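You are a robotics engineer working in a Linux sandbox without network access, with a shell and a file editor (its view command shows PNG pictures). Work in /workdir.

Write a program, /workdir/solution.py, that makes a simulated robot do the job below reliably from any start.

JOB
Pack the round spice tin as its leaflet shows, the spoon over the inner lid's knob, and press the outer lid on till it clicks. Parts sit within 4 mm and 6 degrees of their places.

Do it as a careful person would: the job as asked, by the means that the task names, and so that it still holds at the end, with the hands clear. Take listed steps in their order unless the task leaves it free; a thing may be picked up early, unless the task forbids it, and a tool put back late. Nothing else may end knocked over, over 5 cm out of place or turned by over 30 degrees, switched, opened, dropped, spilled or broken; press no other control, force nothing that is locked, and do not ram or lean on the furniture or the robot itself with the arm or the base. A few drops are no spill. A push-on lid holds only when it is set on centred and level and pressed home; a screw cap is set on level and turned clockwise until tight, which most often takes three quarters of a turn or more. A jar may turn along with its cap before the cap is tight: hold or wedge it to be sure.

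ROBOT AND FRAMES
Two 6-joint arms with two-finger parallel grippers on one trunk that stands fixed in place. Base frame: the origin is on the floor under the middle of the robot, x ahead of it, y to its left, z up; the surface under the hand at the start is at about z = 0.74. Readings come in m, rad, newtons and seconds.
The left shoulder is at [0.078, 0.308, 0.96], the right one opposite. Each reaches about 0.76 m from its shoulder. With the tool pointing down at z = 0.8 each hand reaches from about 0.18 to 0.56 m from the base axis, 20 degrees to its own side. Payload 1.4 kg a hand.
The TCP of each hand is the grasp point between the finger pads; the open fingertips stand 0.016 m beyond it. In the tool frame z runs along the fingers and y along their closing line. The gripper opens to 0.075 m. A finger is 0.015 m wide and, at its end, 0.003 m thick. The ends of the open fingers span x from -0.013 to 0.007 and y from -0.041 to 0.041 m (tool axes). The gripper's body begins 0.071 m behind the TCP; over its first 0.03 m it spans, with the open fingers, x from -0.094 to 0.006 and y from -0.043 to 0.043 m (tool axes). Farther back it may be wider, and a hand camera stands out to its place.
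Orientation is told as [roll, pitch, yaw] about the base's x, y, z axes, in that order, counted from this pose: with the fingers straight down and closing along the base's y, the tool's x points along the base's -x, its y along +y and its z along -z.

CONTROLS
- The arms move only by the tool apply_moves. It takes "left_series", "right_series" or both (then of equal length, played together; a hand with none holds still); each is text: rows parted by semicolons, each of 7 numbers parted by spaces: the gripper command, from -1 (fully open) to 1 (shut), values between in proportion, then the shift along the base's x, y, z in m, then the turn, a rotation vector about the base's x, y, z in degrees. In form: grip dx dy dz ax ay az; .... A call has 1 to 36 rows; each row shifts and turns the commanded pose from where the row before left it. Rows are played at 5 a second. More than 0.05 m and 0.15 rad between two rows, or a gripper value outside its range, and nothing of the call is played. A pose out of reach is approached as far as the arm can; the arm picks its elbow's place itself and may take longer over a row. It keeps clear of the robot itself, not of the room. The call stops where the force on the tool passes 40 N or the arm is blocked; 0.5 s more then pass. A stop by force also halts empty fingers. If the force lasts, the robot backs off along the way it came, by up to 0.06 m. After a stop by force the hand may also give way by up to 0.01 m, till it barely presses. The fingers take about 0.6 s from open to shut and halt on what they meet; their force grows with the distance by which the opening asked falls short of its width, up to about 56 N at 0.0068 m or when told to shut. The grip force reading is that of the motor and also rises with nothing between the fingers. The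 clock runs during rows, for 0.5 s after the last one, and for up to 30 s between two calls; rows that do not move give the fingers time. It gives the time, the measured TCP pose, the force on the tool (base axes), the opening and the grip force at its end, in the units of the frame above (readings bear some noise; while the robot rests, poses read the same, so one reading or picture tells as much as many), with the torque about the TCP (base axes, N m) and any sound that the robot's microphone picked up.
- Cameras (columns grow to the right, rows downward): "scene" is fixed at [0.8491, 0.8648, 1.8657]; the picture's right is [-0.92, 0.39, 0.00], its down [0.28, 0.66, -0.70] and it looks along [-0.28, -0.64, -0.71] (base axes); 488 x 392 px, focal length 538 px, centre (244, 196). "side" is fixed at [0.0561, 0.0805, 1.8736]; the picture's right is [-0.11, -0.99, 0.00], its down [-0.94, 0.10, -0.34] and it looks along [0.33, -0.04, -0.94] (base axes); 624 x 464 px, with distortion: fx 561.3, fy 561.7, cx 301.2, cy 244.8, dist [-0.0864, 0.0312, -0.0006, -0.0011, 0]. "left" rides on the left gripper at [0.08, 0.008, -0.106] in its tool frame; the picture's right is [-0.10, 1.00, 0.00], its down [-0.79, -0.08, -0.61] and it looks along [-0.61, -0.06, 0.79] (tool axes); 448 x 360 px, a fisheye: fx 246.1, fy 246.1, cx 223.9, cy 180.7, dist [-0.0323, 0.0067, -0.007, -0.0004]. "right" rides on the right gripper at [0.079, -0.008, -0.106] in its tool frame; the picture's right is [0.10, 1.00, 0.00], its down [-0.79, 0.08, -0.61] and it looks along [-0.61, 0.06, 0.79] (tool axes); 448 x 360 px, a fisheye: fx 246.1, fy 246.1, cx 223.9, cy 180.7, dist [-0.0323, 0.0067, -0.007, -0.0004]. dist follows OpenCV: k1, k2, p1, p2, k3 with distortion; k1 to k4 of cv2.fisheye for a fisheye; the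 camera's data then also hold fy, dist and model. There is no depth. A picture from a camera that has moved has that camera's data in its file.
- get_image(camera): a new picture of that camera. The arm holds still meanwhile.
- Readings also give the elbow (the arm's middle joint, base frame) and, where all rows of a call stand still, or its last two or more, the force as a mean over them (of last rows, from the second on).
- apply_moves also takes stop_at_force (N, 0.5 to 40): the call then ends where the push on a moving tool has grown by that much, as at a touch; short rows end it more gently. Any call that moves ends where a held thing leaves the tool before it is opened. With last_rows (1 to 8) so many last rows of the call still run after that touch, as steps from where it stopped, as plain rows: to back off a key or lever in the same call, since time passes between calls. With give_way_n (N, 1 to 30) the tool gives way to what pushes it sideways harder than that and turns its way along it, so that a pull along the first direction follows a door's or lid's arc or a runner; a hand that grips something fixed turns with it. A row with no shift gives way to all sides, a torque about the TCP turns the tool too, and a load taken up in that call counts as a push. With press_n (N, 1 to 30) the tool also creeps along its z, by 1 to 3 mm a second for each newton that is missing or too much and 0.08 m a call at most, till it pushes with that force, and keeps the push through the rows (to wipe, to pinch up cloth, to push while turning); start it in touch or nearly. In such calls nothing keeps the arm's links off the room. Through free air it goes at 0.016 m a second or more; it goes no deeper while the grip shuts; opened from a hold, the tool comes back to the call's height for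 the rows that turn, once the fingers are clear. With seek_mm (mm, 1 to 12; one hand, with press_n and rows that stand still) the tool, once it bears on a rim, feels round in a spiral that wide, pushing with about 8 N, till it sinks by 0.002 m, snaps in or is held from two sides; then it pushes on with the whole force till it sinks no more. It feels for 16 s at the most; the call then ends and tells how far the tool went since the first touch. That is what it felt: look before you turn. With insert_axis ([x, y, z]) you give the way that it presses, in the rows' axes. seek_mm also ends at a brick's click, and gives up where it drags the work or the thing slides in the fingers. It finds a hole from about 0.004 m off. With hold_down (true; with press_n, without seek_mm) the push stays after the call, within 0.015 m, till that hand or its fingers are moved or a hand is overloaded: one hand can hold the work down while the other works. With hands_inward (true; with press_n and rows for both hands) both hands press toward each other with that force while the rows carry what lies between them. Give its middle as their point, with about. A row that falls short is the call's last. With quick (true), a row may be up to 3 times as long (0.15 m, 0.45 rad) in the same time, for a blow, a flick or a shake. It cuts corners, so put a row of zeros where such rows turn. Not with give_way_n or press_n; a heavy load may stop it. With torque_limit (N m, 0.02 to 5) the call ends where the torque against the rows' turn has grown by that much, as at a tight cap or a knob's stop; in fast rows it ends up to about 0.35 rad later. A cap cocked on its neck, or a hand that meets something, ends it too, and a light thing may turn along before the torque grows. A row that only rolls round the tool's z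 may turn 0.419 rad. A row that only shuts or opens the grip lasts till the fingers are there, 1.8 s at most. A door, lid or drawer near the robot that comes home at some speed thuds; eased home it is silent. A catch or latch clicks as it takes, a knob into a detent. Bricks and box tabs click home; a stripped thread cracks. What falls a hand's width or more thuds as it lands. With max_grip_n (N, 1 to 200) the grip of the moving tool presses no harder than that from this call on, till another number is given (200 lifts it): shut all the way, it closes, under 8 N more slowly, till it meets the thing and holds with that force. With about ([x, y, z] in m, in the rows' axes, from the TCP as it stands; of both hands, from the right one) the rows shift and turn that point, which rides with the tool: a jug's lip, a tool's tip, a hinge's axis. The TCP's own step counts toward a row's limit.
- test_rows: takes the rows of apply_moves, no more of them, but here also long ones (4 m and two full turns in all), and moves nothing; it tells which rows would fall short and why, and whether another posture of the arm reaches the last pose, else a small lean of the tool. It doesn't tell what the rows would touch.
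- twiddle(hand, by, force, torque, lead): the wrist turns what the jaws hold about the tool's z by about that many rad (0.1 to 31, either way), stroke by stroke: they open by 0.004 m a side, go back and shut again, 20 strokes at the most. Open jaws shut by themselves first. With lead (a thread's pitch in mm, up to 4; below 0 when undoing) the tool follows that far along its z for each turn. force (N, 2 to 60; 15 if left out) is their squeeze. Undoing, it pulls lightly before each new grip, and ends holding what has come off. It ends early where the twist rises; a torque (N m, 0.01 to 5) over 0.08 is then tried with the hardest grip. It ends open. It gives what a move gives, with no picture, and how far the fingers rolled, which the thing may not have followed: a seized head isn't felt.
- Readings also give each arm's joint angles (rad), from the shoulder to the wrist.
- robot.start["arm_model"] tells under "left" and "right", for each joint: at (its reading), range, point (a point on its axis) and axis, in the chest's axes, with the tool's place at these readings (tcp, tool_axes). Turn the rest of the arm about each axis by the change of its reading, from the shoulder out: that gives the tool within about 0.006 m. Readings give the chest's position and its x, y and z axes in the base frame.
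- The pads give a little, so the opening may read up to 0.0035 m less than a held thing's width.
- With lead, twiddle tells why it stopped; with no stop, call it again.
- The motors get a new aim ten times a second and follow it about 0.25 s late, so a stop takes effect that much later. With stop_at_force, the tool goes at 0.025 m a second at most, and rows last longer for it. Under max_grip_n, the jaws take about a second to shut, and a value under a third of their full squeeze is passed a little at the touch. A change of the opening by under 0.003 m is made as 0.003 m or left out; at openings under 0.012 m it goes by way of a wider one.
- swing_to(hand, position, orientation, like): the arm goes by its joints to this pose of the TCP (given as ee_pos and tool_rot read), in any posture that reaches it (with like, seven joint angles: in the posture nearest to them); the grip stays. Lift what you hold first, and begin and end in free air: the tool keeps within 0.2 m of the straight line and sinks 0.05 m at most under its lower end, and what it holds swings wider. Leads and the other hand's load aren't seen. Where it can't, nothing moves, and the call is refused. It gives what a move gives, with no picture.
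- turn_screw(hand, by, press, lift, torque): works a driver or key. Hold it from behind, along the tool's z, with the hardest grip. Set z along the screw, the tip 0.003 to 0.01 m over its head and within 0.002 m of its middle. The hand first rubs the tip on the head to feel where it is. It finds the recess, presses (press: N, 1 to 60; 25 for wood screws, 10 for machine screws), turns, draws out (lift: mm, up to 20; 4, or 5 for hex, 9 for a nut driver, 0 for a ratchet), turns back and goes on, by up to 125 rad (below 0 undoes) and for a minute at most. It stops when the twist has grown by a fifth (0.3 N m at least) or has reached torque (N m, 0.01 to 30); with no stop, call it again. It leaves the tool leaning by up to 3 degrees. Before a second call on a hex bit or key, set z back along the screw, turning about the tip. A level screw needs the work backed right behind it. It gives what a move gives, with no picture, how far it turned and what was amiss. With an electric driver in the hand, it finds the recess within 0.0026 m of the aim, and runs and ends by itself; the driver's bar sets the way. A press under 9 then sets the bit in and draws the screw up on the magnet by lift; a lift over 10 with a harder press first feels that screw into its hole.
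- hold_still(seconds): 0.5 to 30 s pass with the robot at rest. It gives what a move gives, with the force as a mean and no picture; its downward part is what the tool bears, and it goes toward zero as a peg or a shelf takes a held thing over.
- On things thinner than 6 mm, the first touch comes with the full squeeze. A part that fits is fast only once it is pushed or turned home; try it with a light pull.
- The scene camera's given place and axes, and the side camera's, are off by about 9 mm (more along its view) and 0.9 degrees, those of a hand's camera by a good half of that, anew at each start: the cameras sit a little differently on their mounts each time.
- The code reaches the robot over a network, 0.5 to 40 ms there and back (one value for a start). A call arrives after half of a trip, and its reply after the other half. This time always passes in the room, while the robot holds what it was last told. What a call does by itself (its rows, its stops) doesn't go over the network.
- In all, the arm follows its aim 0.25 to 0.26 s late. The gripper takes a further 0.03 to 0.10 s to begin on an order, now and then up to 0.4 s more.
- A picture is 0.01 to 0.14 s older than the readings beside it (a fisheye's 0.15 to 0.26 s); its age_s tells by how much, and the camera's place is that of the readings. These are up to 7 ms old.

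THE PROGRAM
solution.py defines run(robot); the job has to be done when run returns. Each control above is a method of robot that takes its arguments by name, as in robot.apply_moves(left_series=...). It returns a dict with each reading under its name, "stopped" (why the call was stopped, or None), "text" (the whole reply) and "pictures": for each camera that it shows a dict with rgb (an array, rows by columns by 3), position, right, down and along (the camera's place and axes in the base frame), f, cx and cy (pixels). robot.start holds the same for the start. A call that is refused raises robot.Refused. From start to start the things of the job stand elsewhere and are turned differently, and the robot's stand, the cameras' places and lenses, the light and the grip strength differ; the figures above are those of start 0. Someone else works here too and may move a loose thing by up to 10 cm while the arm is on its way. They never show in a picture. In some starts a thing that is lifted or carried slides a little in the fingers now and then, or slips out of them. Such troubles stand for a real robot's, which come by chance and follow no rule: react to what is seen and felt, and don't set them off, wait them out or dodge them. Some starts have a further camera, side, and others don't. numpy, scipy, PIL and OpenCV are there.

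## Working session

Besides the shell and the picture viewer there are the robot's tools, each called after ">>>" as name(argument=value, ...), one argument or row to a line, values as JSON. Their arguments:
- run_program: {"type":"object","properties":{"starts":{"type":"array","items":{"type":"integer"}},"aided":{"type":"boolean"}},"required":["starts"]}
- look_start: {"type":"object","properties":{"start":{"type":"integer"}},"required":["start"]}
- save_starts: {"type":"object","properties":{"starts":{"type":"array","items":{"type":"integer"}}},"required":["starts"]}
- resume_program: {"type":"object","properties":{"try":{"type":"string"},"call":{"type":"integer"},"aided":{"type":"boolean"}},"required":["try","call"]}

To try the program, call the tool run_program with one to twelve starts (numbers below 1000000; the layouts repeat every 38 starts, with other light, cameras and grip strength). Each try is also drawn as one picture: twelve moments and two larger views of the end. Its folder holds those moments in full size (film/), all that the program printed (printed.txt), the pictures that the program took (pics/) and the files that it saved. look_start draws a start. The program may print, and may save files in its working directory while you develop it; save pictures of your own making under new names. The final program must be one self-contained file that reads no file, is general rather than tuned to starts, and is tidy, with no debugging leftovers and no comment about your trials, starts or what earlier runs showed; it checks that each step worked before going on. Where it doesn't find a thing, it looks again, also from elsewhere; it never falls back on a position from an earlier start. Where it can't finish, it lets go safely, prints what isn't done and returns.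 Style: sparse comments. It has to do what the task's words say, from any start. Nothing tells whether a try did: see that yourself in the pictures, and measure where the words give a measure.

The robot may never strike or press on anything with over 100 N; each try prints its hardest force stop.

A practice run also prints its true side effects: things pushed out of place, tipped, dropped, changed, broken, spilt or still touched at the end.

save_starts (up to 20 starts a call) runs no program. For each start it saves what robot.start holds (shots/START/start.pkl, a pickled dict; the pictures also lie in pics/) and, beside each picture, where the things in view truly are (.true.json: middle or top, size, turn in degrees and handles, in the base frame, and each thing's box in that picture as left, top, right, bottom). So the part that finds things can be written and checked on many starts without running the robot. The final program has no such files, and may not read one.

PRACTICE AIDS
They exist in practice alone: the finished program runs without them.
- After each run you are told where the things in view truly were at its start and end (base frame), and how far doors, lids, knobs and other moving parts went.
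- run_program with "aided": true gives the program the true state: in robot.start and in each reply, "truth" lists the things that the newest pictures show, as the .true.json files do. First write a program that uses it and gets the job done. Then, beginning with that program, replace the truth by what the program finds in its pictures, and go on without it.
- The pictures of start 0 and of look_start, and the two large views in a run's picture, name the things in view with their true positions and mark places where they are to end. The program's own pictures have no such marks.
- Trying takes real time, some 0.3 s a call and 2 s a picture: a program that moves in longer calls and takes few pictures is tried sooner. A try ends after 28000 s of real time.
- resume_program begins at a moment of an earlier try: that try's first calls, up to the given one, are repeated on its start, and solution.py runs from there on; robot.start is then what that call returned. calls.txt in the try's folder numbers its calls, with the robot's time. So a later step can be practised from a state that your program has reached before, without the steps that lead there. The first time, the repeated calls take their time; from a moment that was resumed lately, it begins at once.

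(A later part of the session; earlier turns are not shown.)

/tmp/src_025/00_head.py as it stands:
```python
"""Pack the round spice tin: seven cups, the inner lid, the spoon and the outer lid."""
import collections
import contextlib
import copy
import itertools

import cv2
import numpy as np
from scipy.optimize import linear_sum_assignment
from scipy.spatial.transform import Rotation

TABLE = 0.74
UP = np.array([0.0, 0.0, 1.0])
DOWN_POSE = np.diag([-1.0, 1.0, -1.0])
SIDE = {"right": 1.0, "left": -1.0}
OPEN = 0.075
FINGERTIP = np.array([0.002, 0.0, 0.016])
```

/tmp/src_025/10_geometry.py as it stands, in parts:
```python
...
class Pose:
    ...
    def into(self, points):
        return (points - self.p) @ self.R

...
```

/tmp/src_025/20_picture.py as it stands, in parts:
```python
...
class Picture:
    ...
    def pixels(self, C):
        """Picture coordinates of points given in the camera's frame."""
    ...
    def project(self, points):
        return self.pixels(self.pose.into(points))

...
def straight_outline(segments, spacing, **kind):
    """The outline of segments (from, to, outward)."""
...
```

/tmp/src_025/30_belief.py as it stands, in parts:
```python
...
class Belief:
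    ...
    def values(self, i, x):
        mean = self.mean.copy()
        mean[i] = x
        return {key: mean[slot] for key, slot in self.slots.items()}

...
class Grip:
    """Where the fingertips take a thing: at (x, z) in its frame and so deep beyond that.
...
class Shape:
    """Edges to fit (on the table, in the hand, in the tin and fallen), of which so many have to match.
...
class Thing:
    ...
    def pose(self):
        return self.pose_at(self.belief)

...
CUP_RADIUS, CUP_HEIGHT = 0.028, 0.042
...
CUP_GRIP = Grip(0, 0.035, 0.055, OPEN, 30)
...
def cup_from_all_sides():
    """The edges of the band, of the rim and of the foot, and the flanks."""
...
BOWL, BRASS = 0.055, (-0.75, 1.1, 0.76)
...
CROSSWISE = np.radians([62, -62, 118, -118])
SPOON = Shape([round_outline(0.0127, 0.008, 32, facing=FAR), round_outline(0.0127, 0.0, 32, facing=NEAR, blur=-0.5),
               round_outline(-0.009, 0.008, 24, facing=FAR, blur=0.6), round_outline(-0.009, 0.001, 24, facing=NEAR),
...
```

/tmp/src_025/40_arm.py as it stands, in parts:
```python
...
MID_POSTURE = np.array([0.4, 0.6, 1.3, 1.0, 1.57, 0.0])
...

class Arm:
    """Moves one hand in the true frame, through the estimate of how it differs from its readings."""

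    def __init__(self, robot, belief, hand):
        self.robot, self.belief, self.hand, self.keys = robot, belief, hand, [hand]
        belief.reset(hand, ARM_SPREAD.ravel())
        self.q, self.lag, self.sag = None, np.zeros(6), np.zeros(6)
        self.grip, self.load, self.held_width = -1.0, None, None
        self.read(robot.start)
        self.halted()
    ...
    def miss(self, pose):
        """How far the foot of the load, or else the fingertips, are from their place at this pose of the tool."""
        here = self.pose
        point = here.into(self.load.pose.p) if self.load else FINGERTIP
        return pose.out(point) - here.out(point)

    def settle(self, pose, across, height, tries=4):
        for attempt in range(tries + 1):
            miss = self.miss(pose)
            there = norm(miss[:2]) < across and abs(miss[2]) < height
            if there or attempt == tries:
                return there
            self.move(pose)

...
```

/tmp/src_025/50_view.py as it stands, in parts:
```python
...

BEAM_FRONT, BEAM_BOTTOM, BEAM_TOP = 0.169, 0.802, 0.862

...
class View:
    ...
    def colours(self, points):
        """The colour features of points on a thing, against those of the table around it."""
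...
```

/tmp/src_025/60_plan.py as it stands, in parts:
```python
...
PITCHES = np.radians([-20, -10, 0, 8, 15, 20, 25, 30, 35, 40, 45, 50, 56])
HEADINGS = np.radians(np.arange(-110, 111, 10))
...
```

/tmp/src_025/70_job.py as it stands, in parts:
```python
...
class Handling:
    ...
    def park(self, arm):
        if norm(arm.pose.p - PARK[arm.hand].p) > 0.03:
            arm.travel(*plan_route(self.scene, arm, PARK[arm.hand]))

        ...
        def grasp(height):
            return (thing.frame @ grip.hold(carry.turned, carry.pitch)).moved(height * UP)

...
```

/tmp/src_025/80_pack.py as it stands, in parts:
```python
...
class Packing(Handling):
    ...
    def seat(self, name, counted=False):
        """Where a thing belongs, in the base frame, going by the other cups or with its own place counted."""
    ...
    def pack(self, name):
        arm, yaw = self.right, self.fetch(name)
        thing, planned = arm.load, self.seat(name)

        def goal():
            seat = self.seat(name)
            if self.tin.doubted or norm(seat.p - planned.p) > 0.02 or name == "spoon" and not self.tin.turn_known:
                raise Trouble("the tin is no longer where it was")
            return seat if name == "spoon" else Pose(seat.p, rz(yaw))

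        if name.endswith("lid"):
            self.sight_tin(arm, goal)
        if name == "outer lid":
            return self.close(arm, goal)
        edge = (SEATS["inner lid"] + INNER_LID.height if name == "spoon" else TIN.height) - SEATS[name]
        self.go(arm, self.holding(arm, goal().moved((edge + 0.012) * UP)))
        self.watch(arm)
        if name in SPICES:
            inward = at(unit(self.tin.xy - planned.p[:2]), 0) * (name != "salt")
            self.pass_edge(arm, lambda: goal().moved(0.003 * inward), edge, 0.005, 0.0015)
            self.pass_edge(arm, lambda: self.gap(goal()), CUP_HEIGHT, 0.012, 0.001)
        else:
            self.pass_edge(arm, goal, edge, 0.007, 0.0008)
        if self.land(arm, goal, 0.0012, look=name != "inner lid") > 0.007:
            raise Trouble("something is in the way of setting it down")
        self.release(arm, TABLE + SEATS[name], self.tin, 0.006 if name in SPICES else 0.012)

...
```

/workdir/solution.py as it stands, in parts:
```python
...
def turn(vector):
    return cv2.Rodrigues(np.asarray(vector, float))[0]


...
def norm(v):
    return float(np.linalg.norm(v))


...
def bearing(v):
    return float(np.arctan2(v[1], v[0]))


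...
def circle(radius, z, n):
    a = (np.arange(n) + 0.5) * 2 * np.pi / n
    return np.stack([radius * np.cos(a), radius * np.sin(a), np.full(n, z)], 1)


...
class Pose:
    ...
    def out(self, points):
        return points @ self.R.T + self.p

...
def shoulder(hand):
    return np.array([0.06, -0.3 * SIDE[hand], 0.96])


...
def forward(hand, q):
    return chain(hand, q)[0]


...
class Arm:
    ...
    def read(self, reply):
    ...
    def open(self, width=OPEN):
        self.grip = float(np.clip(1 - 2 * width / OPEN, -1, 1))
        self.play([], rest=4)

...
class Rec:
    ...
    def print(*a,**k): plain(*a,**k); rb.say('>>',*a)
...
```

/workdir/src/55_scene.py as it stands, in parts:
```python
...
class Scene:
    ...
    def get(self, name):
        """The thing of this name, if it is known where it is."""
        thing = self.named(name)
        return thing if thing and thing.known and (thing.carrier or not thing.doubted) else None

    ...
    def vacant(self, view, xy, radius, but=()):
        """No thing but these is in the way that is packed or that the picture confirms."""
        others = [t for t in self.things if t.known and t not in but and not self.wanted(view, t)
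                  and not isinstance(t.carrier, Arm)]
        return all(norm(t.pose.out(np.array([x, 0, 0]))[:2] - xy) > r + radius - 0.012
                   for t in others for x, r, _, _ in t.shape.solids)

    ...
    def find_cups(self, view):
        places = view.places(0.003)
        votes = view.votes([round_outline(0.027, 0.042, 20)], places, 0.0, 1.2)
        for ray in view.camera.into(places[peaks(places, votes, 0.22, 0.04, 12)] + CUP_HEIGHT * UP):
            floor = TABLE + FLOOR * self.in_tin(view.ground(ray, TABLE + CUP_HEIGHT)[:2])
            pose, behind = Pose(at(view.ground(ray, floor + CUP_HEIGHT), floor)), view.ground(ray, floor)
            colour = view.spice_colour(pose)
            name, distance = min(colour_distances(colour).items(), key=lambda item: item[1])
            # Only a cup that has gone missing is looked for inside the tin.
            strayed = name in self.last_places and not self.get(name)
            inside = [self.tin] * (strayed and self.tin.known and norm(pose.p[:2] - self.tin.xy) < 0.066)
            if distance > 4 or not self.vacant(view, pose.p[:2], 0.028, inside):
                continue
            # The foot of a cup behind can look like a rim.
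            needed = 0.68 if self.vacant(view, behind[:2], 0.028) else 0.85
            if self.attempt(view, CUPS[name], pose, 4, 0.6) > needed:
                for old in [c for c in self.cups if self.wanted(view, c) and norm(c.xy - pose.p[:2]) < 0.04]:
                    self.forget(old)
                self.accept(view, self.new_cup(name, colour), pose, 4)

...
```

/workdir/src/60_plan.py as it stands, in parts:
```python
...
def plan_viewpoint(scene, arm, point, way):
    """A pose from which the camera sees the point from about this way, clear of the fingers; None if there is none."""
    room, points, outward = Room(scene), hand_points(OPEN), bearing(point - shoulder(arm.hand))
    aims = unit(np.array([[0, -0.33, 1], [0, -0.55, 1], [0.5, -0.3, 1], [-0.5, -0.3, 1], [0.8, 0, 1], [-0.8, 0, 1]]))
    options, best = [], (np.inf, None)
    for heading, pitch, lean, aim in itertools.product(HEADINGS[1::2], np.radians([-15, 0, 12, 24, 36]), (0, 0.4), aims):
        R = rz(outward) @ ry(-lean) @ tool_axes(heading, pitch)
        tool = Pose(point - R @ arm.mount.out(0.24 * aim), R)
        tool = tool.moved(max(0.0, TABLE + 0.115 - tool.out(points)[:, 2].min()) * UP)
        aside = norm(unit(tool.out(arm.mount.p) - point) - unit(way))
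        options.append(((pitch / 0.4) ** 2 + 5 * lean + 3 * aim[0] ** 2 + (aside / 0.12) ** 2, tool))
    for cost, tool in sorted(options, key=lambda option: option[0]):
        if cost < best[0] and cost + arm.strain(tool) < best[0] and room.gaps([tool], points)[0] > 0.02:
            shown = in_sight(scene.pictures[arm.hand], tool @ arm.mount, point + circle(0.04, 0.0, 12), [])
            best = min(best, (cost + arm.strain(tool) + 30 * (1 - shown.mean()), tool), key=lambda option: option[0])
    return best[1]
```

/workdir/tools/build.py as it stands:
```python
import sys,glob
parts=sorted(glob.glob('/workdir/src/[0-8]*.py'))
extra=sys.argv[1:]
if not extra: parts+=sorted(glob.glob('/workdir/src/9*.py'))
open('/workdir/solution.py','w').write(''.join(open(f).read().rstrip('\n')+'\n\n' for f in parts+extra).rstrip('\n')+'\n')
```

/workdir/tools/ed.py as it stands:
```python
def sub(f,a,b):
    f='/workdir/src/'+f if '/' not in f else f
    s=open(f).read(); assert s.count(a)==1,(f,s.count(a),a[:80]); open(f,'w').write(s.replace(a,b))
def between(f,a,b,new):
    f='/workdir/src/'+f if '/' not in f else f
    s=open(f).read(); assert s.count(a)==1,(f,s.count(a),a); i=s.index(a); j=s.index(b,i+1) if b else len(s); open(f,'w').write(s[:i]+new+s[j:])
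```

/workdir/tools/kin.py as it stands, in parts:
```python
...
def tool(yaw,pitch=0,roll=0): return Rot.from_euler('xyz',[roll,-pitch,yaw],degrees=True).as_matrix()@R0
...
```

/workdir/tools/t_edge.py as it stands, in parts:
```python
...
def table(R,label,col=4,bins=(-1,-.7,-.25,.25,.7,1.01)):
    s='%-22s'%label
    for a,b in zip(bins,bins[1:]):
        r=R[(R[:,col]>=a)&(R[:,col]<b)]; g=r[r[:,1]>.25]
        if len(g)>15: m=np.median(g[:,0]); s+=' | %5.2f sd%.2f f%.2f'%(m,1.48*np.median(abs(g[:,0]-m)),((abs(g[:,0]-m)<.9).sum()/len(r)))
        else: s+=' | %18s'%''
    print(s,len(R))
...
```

```bash
cd /workdir/tools; python3 - <<'E'
from ed import *
sub('55_scene.py','needed = 0.68 if self.vacant(view, behind[:2], 0.028) else 0.85','needed = 0.68 if self.vacant(view, behind[:2], 0.028, inside) else 0.85')
E
cd ..; cat src/20_picture.py; awk 'length>120{print FILENAME":"FNR": "length}' src/*.py
```

```text
# ---------------------------------------------------------------- pictures

# One finger in the tool frame, y counted from its inner face: outer edge, end, inner edge.
FINGER_OUTLINE = np.array([
    [4.9, 15.7, -24], [5.4, 11.7, -16], [5.8, 8.0, -8], [6.3, 6.2, 0], [7.3, 2.6, 16], [7.3, 0, 16],
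    [-3.5, 0, 16], [-11.2, 0, 8], [-17.7, 0, 0], [-23.0, 0, -8]]) / 1000
FINGER_TIP_HULL = np.vstack([FINGER_OUTLINE, [[5, 0, -24], [-34, 0, -24]] / np.array(1000)])
FINGER_ROOT_HULL = np.array([
    [5, 16, -24], [5, 0, -24], [-34, 0, -24], [5, 27, -52], [5, 0, -66], [5, 27, -64],
    [-90, 0, -60], [-90, 20, -66]]) / 1000
FINGER_BLUR = np.array([-0.0005, 0.0, -0.002])
BODY_HULL = np.array([[x, y, z] for x in (-94, 8) for y in (-50, 0, 50) for z in (-67, -100)]) / 1000


def camera_mount(hand):
    s = SIDE[hand]
    look = unit(np.array([-0.6094, 0.06 * s, 0.7906]))
    right = np.array([0.0979 * s, 0.9952, 0.0])
    right = unit(right - look * (look @ right))
    return Pose([0.0795, -0.0079 * s, -0.107], np.stack([right, np.cross(look, right), look], 1))


# Brightness, warmth and greenness from log colours, so that shade changes only the first.
FEATURES = np.array([[1 / 3, 1, -1], [1 / 3, 0, 2], [1 / 3, -1, -1]], np.float32)
BRIGHTER, DARKER, WARMER = (1, 0, 0), (-1, 0, 0), (0, 1, 0)
BLUER = (1, -0.5, -1 / 6)


def sample(image, uv):
    uv = uv.astype(np.float32)
    flat = uv if uv.ndim == 3 else uv.reshape(1, -1, 2)
    out = cv2.remap(image, flat, None, cv2.INTER_LINEAR, borderMode=cv2.BORDER_REPLICATE)
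    return out.reshape(uv.shape[:-1] + image.shape[2:])


class Picture:
    def __init__(self, data):
        self.rgb = np.asarray(data["rgb"], np.float32)
        self.smooth = cv2.GaussianBlur(self.rgb, (0, 0), 0.7)
        self.level = cv2.GaussianBlur(self.rgb, (0, 0), 3.0) + 14
        self.pose = Pose(data["position"], np.stack([data["right"], data["down"], data["along"]], 1))
        self.f = np.array([data["f"], data.get("fy", data["f"])])
        self.centre = np.array([data["cx"], data["cy"]])
        self.model, self.dist = data.get("model"), data.get("dist")
        self.fields, self.free = {}, np.zeros(self.rgb.shape[:2], np.uint8)
        self.free[2:-2, 2:-2] = 1
        if self.model == "fisheye":
            v, u = np.indices(self.free.shape)
            self.free[np.hypot(u - self.centre[0], v - self.centre[1]) > 0.97 * self.f[0]] = 0

    def pixels(self, C):
        """Picture coordinates of points given in the camera's frame."""
        if self.model == "fisheye":
            r = np.hypot(C[..., 0], C[..., 1]) + 1e-12
            t = np.minimum(np.arctan2(r, C[..., 2]), 1.4)
            s, k = t * t, self.dist
            plane = C[..., :2] * (t * (1 + s * (k[0] + s * (k[1] + s * (k[2] + s * k[3])))) / r)[..., None]
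        else:
            plane = C[..., :2] / np.maximum(C[..., 2:], 1e-3)
            if self.dist is not None:
                k1, k2, p1, p2, k3 = self.dist
                x, y = plane[..., 0], plane[..., 1]
                s = np.minimum(x * x + y * y, 1.0)
                k = 1 + s * (k1 + s * (k2 + s * k3))
                plane = np.stack([x * k + 2 * p1 * x * y + p2 * (s + 2 * x * x),
                                  y * k + 2 * p2 * x * y + p1 * (s + 2 * y * y)], -1)
        return plane * self.f + self.centre

    def project(self, points):
        return self.pixels(self.pose.into(points))

    def cells(self, uv):
        """Row and column of the nearest pixels."""
        return tuple(np.clip(uv[..., 1 - k] + 0.5, 0, self.free.shape[k] - 1).astype(int) for k in (0, 1))

    def shows(self, uv):
        return self.free[self.cells(uv)] > 0

    def edge_field(self, contrast, blur):
        """For each pixel and each of 16 directions: is there an edge of that contrast near?"""
        if (contrast, blur) not in self.fields:
            self.fields = dict(list(self.fields.items())[-4:])
            slope = np.stack([cv2.Sobel(self.smooth, cv2.CV_32F, *d) / 8 / self.level @ FEATURES
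                              for d in ((1, 0), (0, 1))], -1)
            ways = circle(1.0, 0.0, 16) @ rz(np.pi / 16)
            if contrast is not None:
                slope = np.array(contrast, np.float32, ndmin=2) @ slope
            across, power = slope @ ways[:, :2].T.astype(np.float32), (slope ** 2).sum((2, 3))[..., None]
            share = ((across if contrast is None else np.maximum(across, 0)) ** 2).sum(2) / (power + 1e-9)
            field = (share ** 4 - (0.2 if contrast is None else 0.1)) * power / (power + 0.05 ** 2)
            self.fields[contrast, blur] = cv2.GaussianBlur(field * self.free[..., None], (0, 0), blur)
        return self.fields[contrast, blur]

    def cover(self, C):
        """Blank out what the convex body with the corners C (camera frame) hides."""
        if C[:, 2].min() < 0.005:
            return
        C = np.concatenate([C * k + C[:, None] * (1 - k) for k in (0.25, 0.5)]).reshape(-1, 3) if len(C) < 20 else C
        hull = cv2.convexHull(np.round(self.pixels(C)).astype(np.int32))
        cv2.fillConvexPoly(self.free, hull, 0)
        cv2.polylines(self.free, [hull], True, 0, 5)

    def cover_gripper(self, mount, width):
        self.cover(mount.into(BODY_HULL))
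        for side, hull in itertools.product((-1, 1), (FINGER_TIP_HULL, FINGER_ROOT_HULL)):
            self.cover(mount.into((hull + [0, width / 2, 0]) * [1, side, 1]))


class Outline:
    """Points of an edge in a body's frame, with its direction there and the way out across it.

    contrast weighs the change of the colour features outward (of several the strongest counts, None takes
    any change), and blur shifts the edge, in pixels. facing bounds how squarely a point may face the eye,
    going by the way out or by the normals of the faces that meet there. An outline that does not tell
    helps a fit, but is no evidence that the thing is there. A thin one is a line rather than a step.
    """

    def __init__(self, points, tangents, outward, contrast=None, facing=(-1, 1), blur=0.0,
                 tells=True, normals=None, thin=False):
        self.points, self.tangents, self.outward, self.thin = points, tangents, outward, thin
        self.normals = np.array([np.broadcast_to(normal, points.shape) for normal in normals or [outward]])
        self.contrast, self.facing, self.blur, self.tells = contrast, facing, blur, tells

    def only(self, keep):
        part = copy.copy(self)
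        part.points, part.tangents, part.outward = self.points[keep], self.tangents[keep], self.outward[keep]
        part.normals = self.normals[:, keep]
        return part

    def faces(self, eye):
        way = unit(eye[..., None, :] - self.points)
        facing = np.max([(way * normal).sum(-1) for normal in self.normals], 0)
        return (facing >= self.facing[0]) & (facing <= self.facing[1])


def round_outline(radius, z, n, x=0.0, **kind):
    """A circle's outline; a radius below zero makes it that of a hole."""
    outward = circle(1.0, 0.0, n)
    return Outline(circle(radius, z, n) + [x, 0, 0], np.cross(UP, outward), outward, **kind)


def straight_outline(segments, spacing, **kind):
    """The outline of segments (from, to, outward)."""
    pieces = []
    for a, b, outward in np.array(segments, float):
        n = max(2, int(norm(b - a) / spacing))
        pieces += [(a + (b - a) * (k + 0.5) / n, unit(b - a), outward) for k in range(n)]
    return Outline(*np.array(pieces).transpose(1, 0, 2), **kind)


def edge_normals(picture, outline, C, R):
    """Pixels and outward normals of an outline whose points are at C and axes are R in the camera frame."""
    uv = picture.pixels(C)
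    turned = np.swapaxes(R, -1, -2)
    normal = unit(picture.pixels(C + 1e-4 * outline.tangents @ turned) - uv)[..., ::-1] * [1, -1]
    side = (np.cross(outline.tangents, outline.outward) @ turned * C).sum(-1)
    return uv, normal * -np.sign(side)[..., None]


def edge_profiles(picture, outline, pose, reach):
    """Edge strength along the outline's normals in the picture; pose is the body's in the camera frame."""
    C = pose.out(outline.points)
    uv, normal = edge_normals(picture, outline, C, pose.R)
    tangent = normal[:, ::-1] * [1, -1]
    steps = np.arange(-np.ceil(2 * reach) / 2, reach + 0.1, 0.5)
    line = uv[:, None] + (steps[:, None] + outline.blur) * normal[:, None]
    taps = ((-1.4, -0.5), (0, 1), (1.4, -0.5)) if outline.thin else ((-0.6, -1 / 2.4), (0.6, 1 / 2.4))
    change = sum(weight * sample(picture.smooth, line + (k * tangent + across * normal)[:, None])
                 for k in (-1, 1) for across, weight in taps)
    change = (change / sample(picture.level, line)) @ FEATURES
    if outline.contrast is None:
        power = np.linalg.norm(change, axis=-1)
    else:
        power = np.maximum((change @ np.array(outline.contrast, np.float32, ndmin=2).T).max(-1), 0)
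    seen = picture.shows(uv) & (C[:, 2] > 0.01)
    return uv, normal, steps, power * picture.shows(line) * seen[:, None], seen


def edge_votes(picture, outlines, p, R, blur, turning=False):
    """For many poses (p, R, camera frame) at once: the mean support of the outlines, 0 to 1.

    With turning, only the points count that face the eye in each pose.
    """
    if len(p) > 2000:
        R = np.broadcast_to(R, (len(p), 3, 3))
        return np.concatenate([edge_votes(picture, outlines, p[k:k + 2000], R[k:k + 2000], blur, turning)
                               for k in range(0, len(p), 2000)])
    total, seen, count = 0.0, 0, 0
    for outline in outlines:
        C = outline.points @ np.swapaxes(R, -1, -2) + p[:, None]
        faces = outline.faces(-(p[:, None] @ R)[:, 0]) if turning else np.ones(C.shape[:2], bool)
        uv, normal = edge_normals(picture, outline, C, R)
        field, (v, u) = picture.edge_field(outline.contrast, blur), picture.cells(uv)
        way = np.round(np.arctan2(normal[..., 1], normal[..., 0]) / (2 * np.pi) * 16).astype(int) % 16
        shown = faces & (picture.free[v, u] > 0) & (C[..., 2] > 0.01)
        total, seen, count = total + (field[v, u, way] * shown).sum(1), seen + shown.sum(1), count + faces.sum(1)
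    return total / np.maximum(seen, 0.7 * count)


def patch_votes(picture, patch, likeness, p, R):
    """For many poses at once: the likeness, 0 to 1, summed over the share of a patch that is in sight."""
    cells = picture.cells(picture.pixels(patch.points @ np.swapaxes(R, -1, -2) + p[:, None]))
    shown = patch.faces(-(p[:, None] @ R)[:, 0]) & (picture.free[cells] > 0)
    return (likeness[cells] * shown).mean(1)


def twist_between(a, b):
    return np.r_[b.p - a.p, cv2.Rodrigues(b.R @ a.R.T)[0][:, 0]]


class Fit:
    """Fit of outlines to the edges in one picture, under a Gaussian prior of the unknowns x.

    poses(x) gives the pose in the camera's frame for each outline. Each outline may also be
    off by a fraction of a pixel as a whole, in size and place.
    """

    def __init__(self, picture, outlines, poses, mean, covariance, start=None, widest=12.0):
        n, root = len(mean), np.linalg.cholesky(covariance)
        z = np.zeros(n + 3 * len(outlines))
        if start is not None:
            z[:n] = np.linalg.solve(root, start - mean)
        x = mean + root @ z[:n]
        here = poses(x)
        slopes = np.array([[twist_between(a, b) for a, b in zip(here, poses(x + step))] for step in root.T * 0.1]) * 10
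        doubt = [np.sqrt(np.mean((self.measure(picture, outline, pose, 1)[0] @ slopes[:, i].T) ** 2) * n)
                 for i, (outline, pose) in enumerate(zip(outlines, here))]
        reaches = np.clip(2 * np.array(doubt) + 1.5, 2, widest)
        for _ in range(int(np.log(reaches.max() / 2) / 0.35) + 3):
            rows = []
            for i, (outline, pose) in enumerate(zip(outlines, poses(mean + root @ z[:n]))):
                J, normal, offset, weight, seen = self.measure(picture, outline, pose, reaches[i])
                own = np.zeros((len(J), len(z) - n))
                own[:, 3 * i:3 * i + 3] = np.c_[np.full(len(J), 0.25), 0.15 * normal]
                rows.append((np.c_[J @ slopes[:, i].T, own], offset - own @ z[n:], weight, seen))
            J, offset, weight = (np.concatenate([row[k] for row in rows]) for k in range(3))
            scale, step = np.repeat(reaches, [len(row[0]) for row in rows]), np.zeros(len(z))
            for share in (1, 0.5, 0.3, 0.3):
                w = weight / (1 + ((offset - J @ step) / (share * scale)) ** 2) ** 2
                H = J.T @ (w[:, None] * J) + np.eye(len(z))
                step = np.linalg.solve(H, J.T @ (w * offset) - z)
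            z, reaches = z + step, np.maximum(0.7 * reaches, 2)
        self.x, self.strain = mean + root @ z[:n], float(z @ z)
        self.covariance = root @ np.linalg.inv(H)[:n, :n] @ root.T
        self.seen = np.array([row[3].sum() for row in rows])
        self.found = np.array([((np.abs(o - j @ step) < 0.9) & (w > 0.25)).sum() for j, o, w, _ in rows])
        self.match = self.found / np.maximum(self.seen, 1)

    @staticmethod
    def measure(picture, outline, pose, reach):
        uv, normal, steps, power, seen = edge_profiles(picture, outline, pose, reach + 1)
        peak = np.zeros_like(power)
        peak[:, 1:-1] = power[:, 1:-1] * (power[:, 1:-1] > power[:, :-2]) * (power[:, 1:-1] >= power[:, 2:])
        k = np.clip((np.sqrt(peak) * np.exp(-(steps / reach) ** 2)).argmax(1), 1, len(steps) - 2)
        i = np.arange(len(k))
        before, top, after = power[i, k - 1], power[i, k], power[i, k + 1]
        offset = steps[k] + 0.25 * np.clip((after - before) / (2 * top - before - after + 1e-9), -1, 1)
        weight = peak[i, k] ** 2 / (peak[i, k] ** 2 + 0.05 ** 2) * (before * after > 0)
        C = pose.out(outline.points)
        slope = np.stack([((picture.pixels(C + step) - uv) * normal).sum(1) for step in np.eye(3) * 1e-5], 1) * 1e5
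        return np.c_[slope, np.cross(C - pose.p, slope)], normal, offset, weight, seen


def finger_outline(side, width):
    corners = (FINGER_OUTLINE + [0, width / 2, 0]) * [1, side, 1]
    segments = [(a, b, [0, side * np.sign(b[2] - a[2]), a[2] == b[2]])
                for a, b in zip(corners, corners[1:]) if norm((b - a)[1:]) > 0]
    return straight_outline(segments, 0.002, contrast=BRIGHTER)


def calibrate_mount(hand, picture, width):
    """The camera's true pose in the tool frame, from the outline of the open fingers."""
    nominal = camera_mount(hand)
    fingers = [finger_outline(side, width) for side in (-1, 1)]

    def poses(x):
        return [nominal.moved(x[:3], x[3:]).inv()] * 2

    def votes(shift):
        pose = nominal.moved(shift).inv()
        return sum(np.minimum(edge_profiles(picture, f, pose, 2)[3].max(1), 0.2).sum() for f in fingers)

    grid = np.arange(-0.014, 0.0141, 0.002)
    shifts = [nominal.R @ [u, v, w] for u in grid for v in grid for w in (-0.007, 0, 0.007)]
    fit = Fit(picture, fingers, poses, np.zeros(6), np.diag([0.005] * 3 + [0.003] * 3) ** 2,
              np.r_[max(shifts, key=votes), 0, 0, 0], 5)
    return nominal.moved(fit.x[:3] + FINGER_BLUR, fit.x[3:]), float(fit.match.mean())
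src/30_belief.py:79: 121
src/30_belief.py:185: 123
src/30_belief.py:193: 126
src/30_belief.py:223: 124
src/30_belief.py:240: 124
src/30_belief.py:253: 123
src/30_belief.py:254: 127
src/30_belief.py:255: 126
src/40_arm.py:110: 122
src/40_arm.py:142: 124
src/40_arm.py:153: 122
src/50_view.py:180: 121
src/60_plan.py:98: 123
src/60_plan.py:102: 121
src/60_plan.py:140: 123
src/60_plan.py:155: 131
src/60_plan.py:208: 121
src/70_job.py:143: 129
src/80_pack.py:87: 128
src/80_pack.py:205: 122
```

```bash
cd /workdir; python3 tools/build.py; python3 - <<'E'
import ast,re,collections
src=open('/workdir/solution.py').read(); t=ast.parse(src)
defs=[]
for n in ast.walk(t):
    if isinstance(n,(ast.FunctionDef,ast.ClassDef)): defs.append(n.name)
for n in t.body:
    if isinstance(n,ast.Assign):
        for x in ast.walk(n.targets[0]):
            if isinstance(x,ast.Name): defs.append(x.id)
    if isinstance(n,ast.Import): defs+= [a.name for a in n.names]
uses=collections.Counter()
for n in ast.walk(t):
    if isinstance(n,ast.Name) and isinstance(n.ctx,ast.Load): uses[n.id]+=1
    if isinstance(n,ast.Attribute) and isinstance(n.ctx,ast.Load): uses[n.attr]+=1
print('unused',[d for d in defs if not uses[d] and not d.startswith('__')])
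print('attrs never read',{n.attr for n in ast.walk(t) if isinstance(n,ast.Attribute) and isinstance(n.ctx,ast.Store) and not uses[n.attr]})
for f in ast.walk(t):
    if isinstance(f,ast.FunctionDef):
        st={n.id for n in ast.walk(f) if isinstance(n,ast.Name) and isinstance(n.ctx,ast.Store)}|{a.arg for a in f.args.args}
        ld={n.id for n in ast.walk(f) if isinstance(n,ast.Name) and isinstance(n.ctx,ast.Load)}
        u=st-ld-{'_','self'}
        if u: print(f.name,u)
E
```

```text
unused ['project', 'numpy', 'BLUER', 'BEAM_BOTTOM']
attrs never read set()
pack {'thing'}
```

```bash
cd /workdir/tools; export OMP_NUM_THREADS=1 OPENBLAS_NUM_THREADS=1; python3 - <<'E'
import glob,json,collections
c=collections.Counter(); fs=[]
for f in glob.glob('/workdir/shots/*/pics/*_right.json')+glob.glob('/workdir/shots/*/pics/*_left.json')+glob.glob('/workdir/runs/*/pics/000_right.json')+glob.glob('/workdir/runs/*/pics/000_left.json'):
    d=json.load(open(f)); c[d.get('model'),d.get('width'),d.get('height')]+=1; fs.append(d.get('f'))
print(c,min(fs),max(fs))
from ed import *
sub('20_picture.py','''    def project(self, points):
        return self.pixels(self.pose.into(points))

''','')
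sub('20_picture.py','''BLUER = (1, -0.5, -1 / 6)
''','')
sub('20_picture.py','''        self.pose = Pose(data["position"], np.stack([data["right"], data["down"], data["along"]], 1))
''','')
sub('50_view.py','BEAM_FRONT, BEAM_BOTTOM, BEAM_TOP = 0.169, 0.802, 0.862','''# The robot's mount: a beam along the table's near edge.
BEAM_FRONT, BEAM_TOP = 0.169, 0.862''')
sub('80_pack.py','        thing, planned = arm.load, self.seat(name)\n','        planned = self.seat(name)\n')
E
grep -n "picture.pose\|\.project(" ../src/*.py; cd ..; awk 'length>120{print FILENAME":"FNR": "$0}' src/*.py
```

```text
Counter({('fisheye', None, None): 330}) 246.1 246.1
src/30_belief.py:79:         self.hull = np.reshape([circle(radius, z, 12) + [x, 0, 0] for x, radius, *ends in solids for z in ends], (-1, 3))
src/30_belief.py:185: SIDE_GRIPS = [Grip(0, z, 0.054, OPEN, 30, pitches=(-3, 4), depth=0.008, cost=cost) for z, cost in ((0.024, 0), (0.034, 2))]
src/30_belief.py:193:         return Outline(circle(radius, z, 32), np.cross(UP, radial), np.tile(way, (32, 1)), facing=(least, 1), normals=normals)
src/30_belief.py:223:     shape = Shape(edges + band, [(0, CUP_RADIUS, 0, CUP_HEIGHT)], [CUP_GRIP], 1, held + band, cup_from_all_sides(), patches)
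src/30_belief.py:240:                   [(0, 0.094, 0, 0.012), (0, 0.090, 0, 0.030), (0, 0.015, 0, 0.050)], [Grip(0, 0.036, 0.030, 0.058, 56)], 3,
src/30_belief.py:253:                Grip(BOWL, 0.006, 0.028, 0.050, 30, ENDWISE, cost=1.5), Grip(0, 0.002, 0.025, 0.047, 30, ENDWISE, cost=1.0),
src/30_belief.py:254:                Grip(BOWL, 0.006, 0.028, 0.056, 30, CROSSWISE, cost=6), Grip(0, 0.002, 0.025, 0.056, 30, CROSSWISE, cost=5)], 5,
src/30_belief.py:255:               patches=[(straight_outline([[(0.012, 0, 0.007), (0.064, 0, 0.007), UP]], 0.004, facing=(0.3, 1)), BRASS, 0.25)])
src/40_arm.py:110:         pose = forward(self.hand, q + offset + gain * (q - MID_POSTURE) + lag * play) @ Pose(flange[:3], turn(flange[3:]))
src/40_arm.py:142:         return float((np.maximum(0.25 - leeway, 0) ** 2).sum() / 0.01 + (q[5] / 1.5) ** 2 + ((q[4] - np.pi / 2) / 0.6) ** 2)
src/40_arm.py:153:                 rows += ["%.4f %.6f %.6f %.6f %.4f %.4f %.4f" % (self.grip, *step[:3] / n, *np.degrees(step[3:]) / n)] * n
src/50_view.py:181:         brass = np.vstack([np.linspace([0.015, 0, 0.007], [0.038, 0, 0.007], 8), circle(0.005, 0.012, 8) + [BOWL, 0, 0]])
src/60_plan.py:98:     near, far = np.maximum(room.table[0] + radius + 0.015, [0.27, -0.42]), np.minimum(room.table[1] - radius, [0.58, 0.24])
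src/60_plan.py:102:     stretch = sum((np.linalg.norm((places - shoulder(hand))[:, :2], axis=1) - 0.38) ** 2 for hand in {arm.hand, "right"})
src/60_plan.py:140:             cost = grip.cost + (lean / 0.5) ** 2 + (tool.R[2, 1] / 0.25) ** 2 + 30 * min(left_over, 1) ** 2 + 5 * left_over
src/60_plan.py:155:         for heading, pitch in itertools.product(bearing(spot - shoulder(arm.hand)) + HEADINGS[1::2], [-0.9, -0.7, -0.5, *PITCHES]):
src/60_plan.py:208:     for heading, pitch, lean, aim in itertools.product(HEADINGS[1::2], np.radians([-15, 0, 12, 24, 36]), (0, 0.4), aims):
src/70_job.py:143:         if arm.miss(grasp(0.0))[2] < -0.007 or not (arm.settle(grasp(0.0), 0.0025, 0.002) or norm(arm.miss(grasp(0.0))) < 0.005):
src/80_pack.py:87:         gaps += [np.linalg.norm(places - cup.xy, axis=1) - 2 * CUP_RADIUS for cup in self.scene.cups if cup.carrier is self.tin]
src/80_pack.py:205:         for step in (self.free_hands, self.free_hands, *[lambda a=arm: self.park(a) for arm in self.scene.arms.values()]):
```

```bash
cd /workdir/tools; export OMP_NUM_THREADS=1 OPENBLAS_NUM_THREADS=1; python3 - <<'E'
from ed import *
sub('20_picture.py','''        self.model, self.dist = data.get("model"), data.get("dist")
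        self.fields, self.free = {}, np.zeros(self.rgb.shape[:2], np.uint8)
        self.free[2:-2, 2:-2] = 1
        if self.model == "fisheye":
            v, u = np.indices(self.free.shape)
            self.free[np.hypot(u - self.centre[0], v - self.centre[1]) > 0.97 * self.f[0]] = 0
''','''        self.dist, self.fields, self.free = data["dist"], {}, np.zeros(self.rgb.shape[:2], np.uint8)
        v, u = np.indices(self.free.shape)
        self.free[2:-2, 2:-2] = np.hypot(u - self.centre[0], v - self.centre[1])[2:-2, 2:-2] <= 0.97 * self.f[0]
''')
between('20_picture.py','''        if self.model == "fisheye":
            r = ''','        return plane * self.f','''        r = np.hypot(C[..., 0], C[..., 1]) + 1e-12
        t = np.minimum(np.arctan2(r, C[..., 2]), 1.4)
        s, k = t * t, self.dist
        plane = C[..., :2] * (t * (1 + s * (k[0] + s * (k[1] + s * (k[2] + s * k[3])))) / r)[..., None]
''')
sub('20_picture.py','''class Picture:
''','''class Picture:
    """A picture from a hand's fisheye camera; free marks the pixels that show the room."""

''')
sub('30_belief.py','''        self.hull = np.reshape([circle(radius, z, 12) + [x, 0, 0] for x, radius, *ends in solids for z in ends], (-1, 3))
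''','''        rims = [circle(radius, z, 12) + [x, 0, 0] for x, radius, *ends in solids for z in ends]
        self.hull = np.reshape(rims, (-1, 3))
''')
sub('30_belief.py','depth=0.008, cost=cost) for z, cost in','depth=0.008, cost=cost)\n              for z, cost in')
sub('30_belief.py','np.tile(way, (32, 1)), facing=(least, 1), normals=normals)','np.tile(way, (32, 1)),\n                       facing=(least, 1), normals=normals)')
sub('30_belief.py','[CUP_GRIP], 1, held + band, cup_from_all_sides(), patches)','[CUP_GRIP], 1,\n                  held + band, cup_from_all_sides(), patches)')
sub('30_belief.py','(0, 0.015, 0, 0.050)], [Grip(0, 0.036, 0.030, 0.058, 56)], 3,\n                  patches','(0, 0.015, 0, 0.050)],\n                  [Grip(0, 0.036, 0.030, 0.058, 56)], 3, patches')
sub('30_belief.py','ENDWISE, cost=1.5), Grip(','ENDWISE, cost=1.5),\n               Grip(')
sub('30_belief.py','CROSSWISE, cost=6), Grip(','CROSSWISE, cost=6),\n               Grip(')
sub('30_belief.py','''              patches=[(straight_outline([[(0.012, 0, 0.007), (0.064, 0, 0.007), UP]], 0.004, facing=(0.3, 1)), BRASS, 0.25)])''',
'''              patches=[(SPOON_TOP, BRASS, 0.25)])''')
sub('30_belief.py','''SPOON = Shape(''','''SPOON_TOP = straight_outline([[(0.012, 0, 0.007), (0.064, 0, 0.007), UP]], 0.004, facing=(0.3, 1))
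SPOON = Shape(''')
sub('40_arm.py','''        pose = forward(self.hand, q + offset + gain * (q - MID_POSTURE) + lag * play) @ Pose(flange[:3], turn(flange[3:]))
''','''        joints = q + offset + gain * (q - MID_POSTURE) + lag * play
        pose = forward(self.hand, joints) @ Pose(flange[:3], turn(flange[3:]))
''')
sub('40_arm.py','''        return float((np.maximum(0.25 - leeway, 0) ** 2).sum() / 0.01 + (q[5] / 1.5) ** 2 + ((q[4] - np.pi / 2) / 0.6) ** 2)
''','''        wrist = (q[5] / 1.5) ** 2 + ((q[4] - np.pi / 2) / 0.6) ** 2
        return float((np.maximum(0.25 - leeway, 0) ** 2).sum() / 0.01 + wrist)
''')
sub('40_arm.py','''                rows += ["%.4f %.6f %.6f %.6f %.4f %.4f %.4f" % (self.grip, *step[:3] / n, *np.degrees(step[3:]) / n)] * n
        rows += ["%.4f 0 0 0 0 0 0" % self.grip] * rest
''','''                rows += [row_text(self.grip, step / n)] * n
        rows += [row_text(self.grip, np.zeros(6))] * rest
''')
sub('40_arm.py','''class Arm:
''','''def row_text(grip, step):
    return "%.4f %.6f %.6f %.6f %.4f %.4f %.4f" % (grip, *step[:3], *np.degrees(step[3:]))


class Arm:
''')
sub('50_view.py','''        brass = np.vstack([np.linspace([0.015, 0, 0.007], [0.038, 0, 0.007], 8), circle(0.005, 0.012, 8) + [BOWL, 0, 0]])
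        brass, hole = (np.linalg.norm(self.colours(pose.out(points)) * [0.5, 1, 1], axis=1)
                       for points in (brass, circle(0.002, 0.004, 6)))
''','''        handle, bowl = np.linspace([0.015, 0, 0.007], [0.038, 0, 0.007], 8), circle(0.005, 0.012, 8) + [BOWL, 0, 0]
        brass, hole = (np.linalg.norm(self.colours(pose.out(points)) * [0.5, 1, 1], axis=1)
                       for points in (np.vstack([handle, bowl]), circle(0.002, 0.004, 6)))
''')
sub('60_plan.py','''    near, far = np.maximum(room.table[0] + radius + 0.015, [0.27, -0.42]), np.minimum(room.table[1] - radius, [0.58, 0.24])
''','''    near = np.maximum(room.table[0] + radius + 0.015, [0.27, -0.42])
    far = np.minimum(room.table[1] - radius, [0.58, 0.24])
''')
sub('60_plan.py','''** 2 for hand in {arm.hand, "right"})''','''** 2\n                  for hand in {arm.hand, "right"})''')
sub('60_plan.py','''            cost = grip.cost + (lean / 0.5) ** 2 + (tool.R[2, 1] / 0.25) ** 2 + 30 * min(left_over, 1) ** 2 + 5 * left_over
''','''            cost = grip.cost + (lean / 0.5) ** 2 + (tool.R[2, 1] / 0.25) ** 2
            cost += 30 * min(left_over, 1) ** 2 + 5 * left_over
''')
sub('60_plan.py','''        for heading, pitch in itertools.product(bearing(spot - shoulder(arm.hand)) + HEADINGS[1::2], [-0.9, -0.7, -0.5, *PITCHES]):
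''','''        headings = bearing(spot - shoulder(arm.hand)) + HEADINGS[1::2]
        for heading, pitch in itertools.product(headings, [-0.9, -0.7, -0.5, *PITCHES]):
''')
sub('60_plan.py','''    options, best = [], (np.inf, None)
    for heading, pitch, lean, aim in itertools.product(HEADINGS[1::2], np.radians([-15, 0, 12, 24, 36]), (0, 0.4), aims):
''','''    pitches, options, best = np.radians([-15, 0, 12, 24, 36]), [], (np.inf, None)
    for heading, pitch, lean, aim in itertools.product(HEADINGS[1::2], pitches, (0, 0.4), aims):
''')
sub('70_job.py','''        if arm.miss(grasp(0.0))[2] < -0.007 or not (arm.settle(grasp(0.0), 0.0025, 0.002) or norm(arm.miss(grasp(0.0))) < 0.005):
            raise''','''        held_up = arm.miss(grasp(0.0))[2] < -0.007
        if held_up or not (arm.settle(grasp(0.0), 0.0025, 0.002) or norm(arm.miss(grasp(0.0))) < 0.005):
            raise''')
sub('80_pack.py','''2 * CUP_RADIUS for cup in self.scene.cups if''','''2 * CUP_RADIUS\n                 for cup in self.scene.cups if''')
sub('80_pack.py','''        for step in (self.free_hands, self.free_hands, *[lambda a=arm: self.park(a) for arm in self.scene.arms.values()]):
''','''        parking = [functools.partial(self.park, arm) for arm in self.scene.arms.values()]
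        for step in (self.free_hands, self.free_hands, *parking):
''')
sub('00_head.py','import itertools\n','import functools\nimport itertools\n')
E
cd ..; awk 'length>120{print FILENAME":"FNR": "$0}' src/*.py; cd tools; python3 t_intin.py 025_start38 165,171 turmeric | grep -v -e colour -e "vote near"; timeout 500 python3 t_plan.py 0 17 | tail -5; cd ..; python3 tools/build.py exp/dbg.py exp/mix.py; wc -l solution.py
```

```text
   attempt ['turmeric'] [-56.36  11.65   4.35] 1.00 share 1.00
   attempt ['coriander'] [300.63   2.51   0.35] 0.46 share 1.00
165 165 look_from<inspect<sear true rel [-55.  12.   4.] found True [('cup 3', array([ 2., -0.,  4.]), True), ('cup 5', array([-41., -42.,   4.]), True), ('cup 6', array([ 16., -55.,   4.]), True), ('cup 1000', array([-56.,  13.,   4.]), False)]
   attempt ['turmeric'] [-57.37  11.7    4.35] 1.00 share 1.00
171 171 look_from<inspect<sear true rel [-55.  12.   4.] found True [('cup 3', array([ 3., -0.,  4.]), True), ('cup 5', array([-41., -42.,   4.]), True), ('cup 6', array([ 16., -55.,   4.]), True), ('cup 1000', array([-56.,  12.,   4.]), False)]
0 17s 37 sal:20/1 fen:L25/6 8/2 chi:L14/6 0/2 tur:14/3 pep:L0/7 14/3 cor:L8/7 20/3 cum:25/11 inn:8/1 spo:14/6 out:25/3 
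17 19s 37 sal:L8/4 14/0 fen:L40/9 8/2 chi:L40/8 0/2 tur:14/3 pep:29/7 cor:L14/7 25/4 cum:L8/13 20/10 inn:14/1 spo:R35/19 14/6 out:25/2 
2234 solution.py
```

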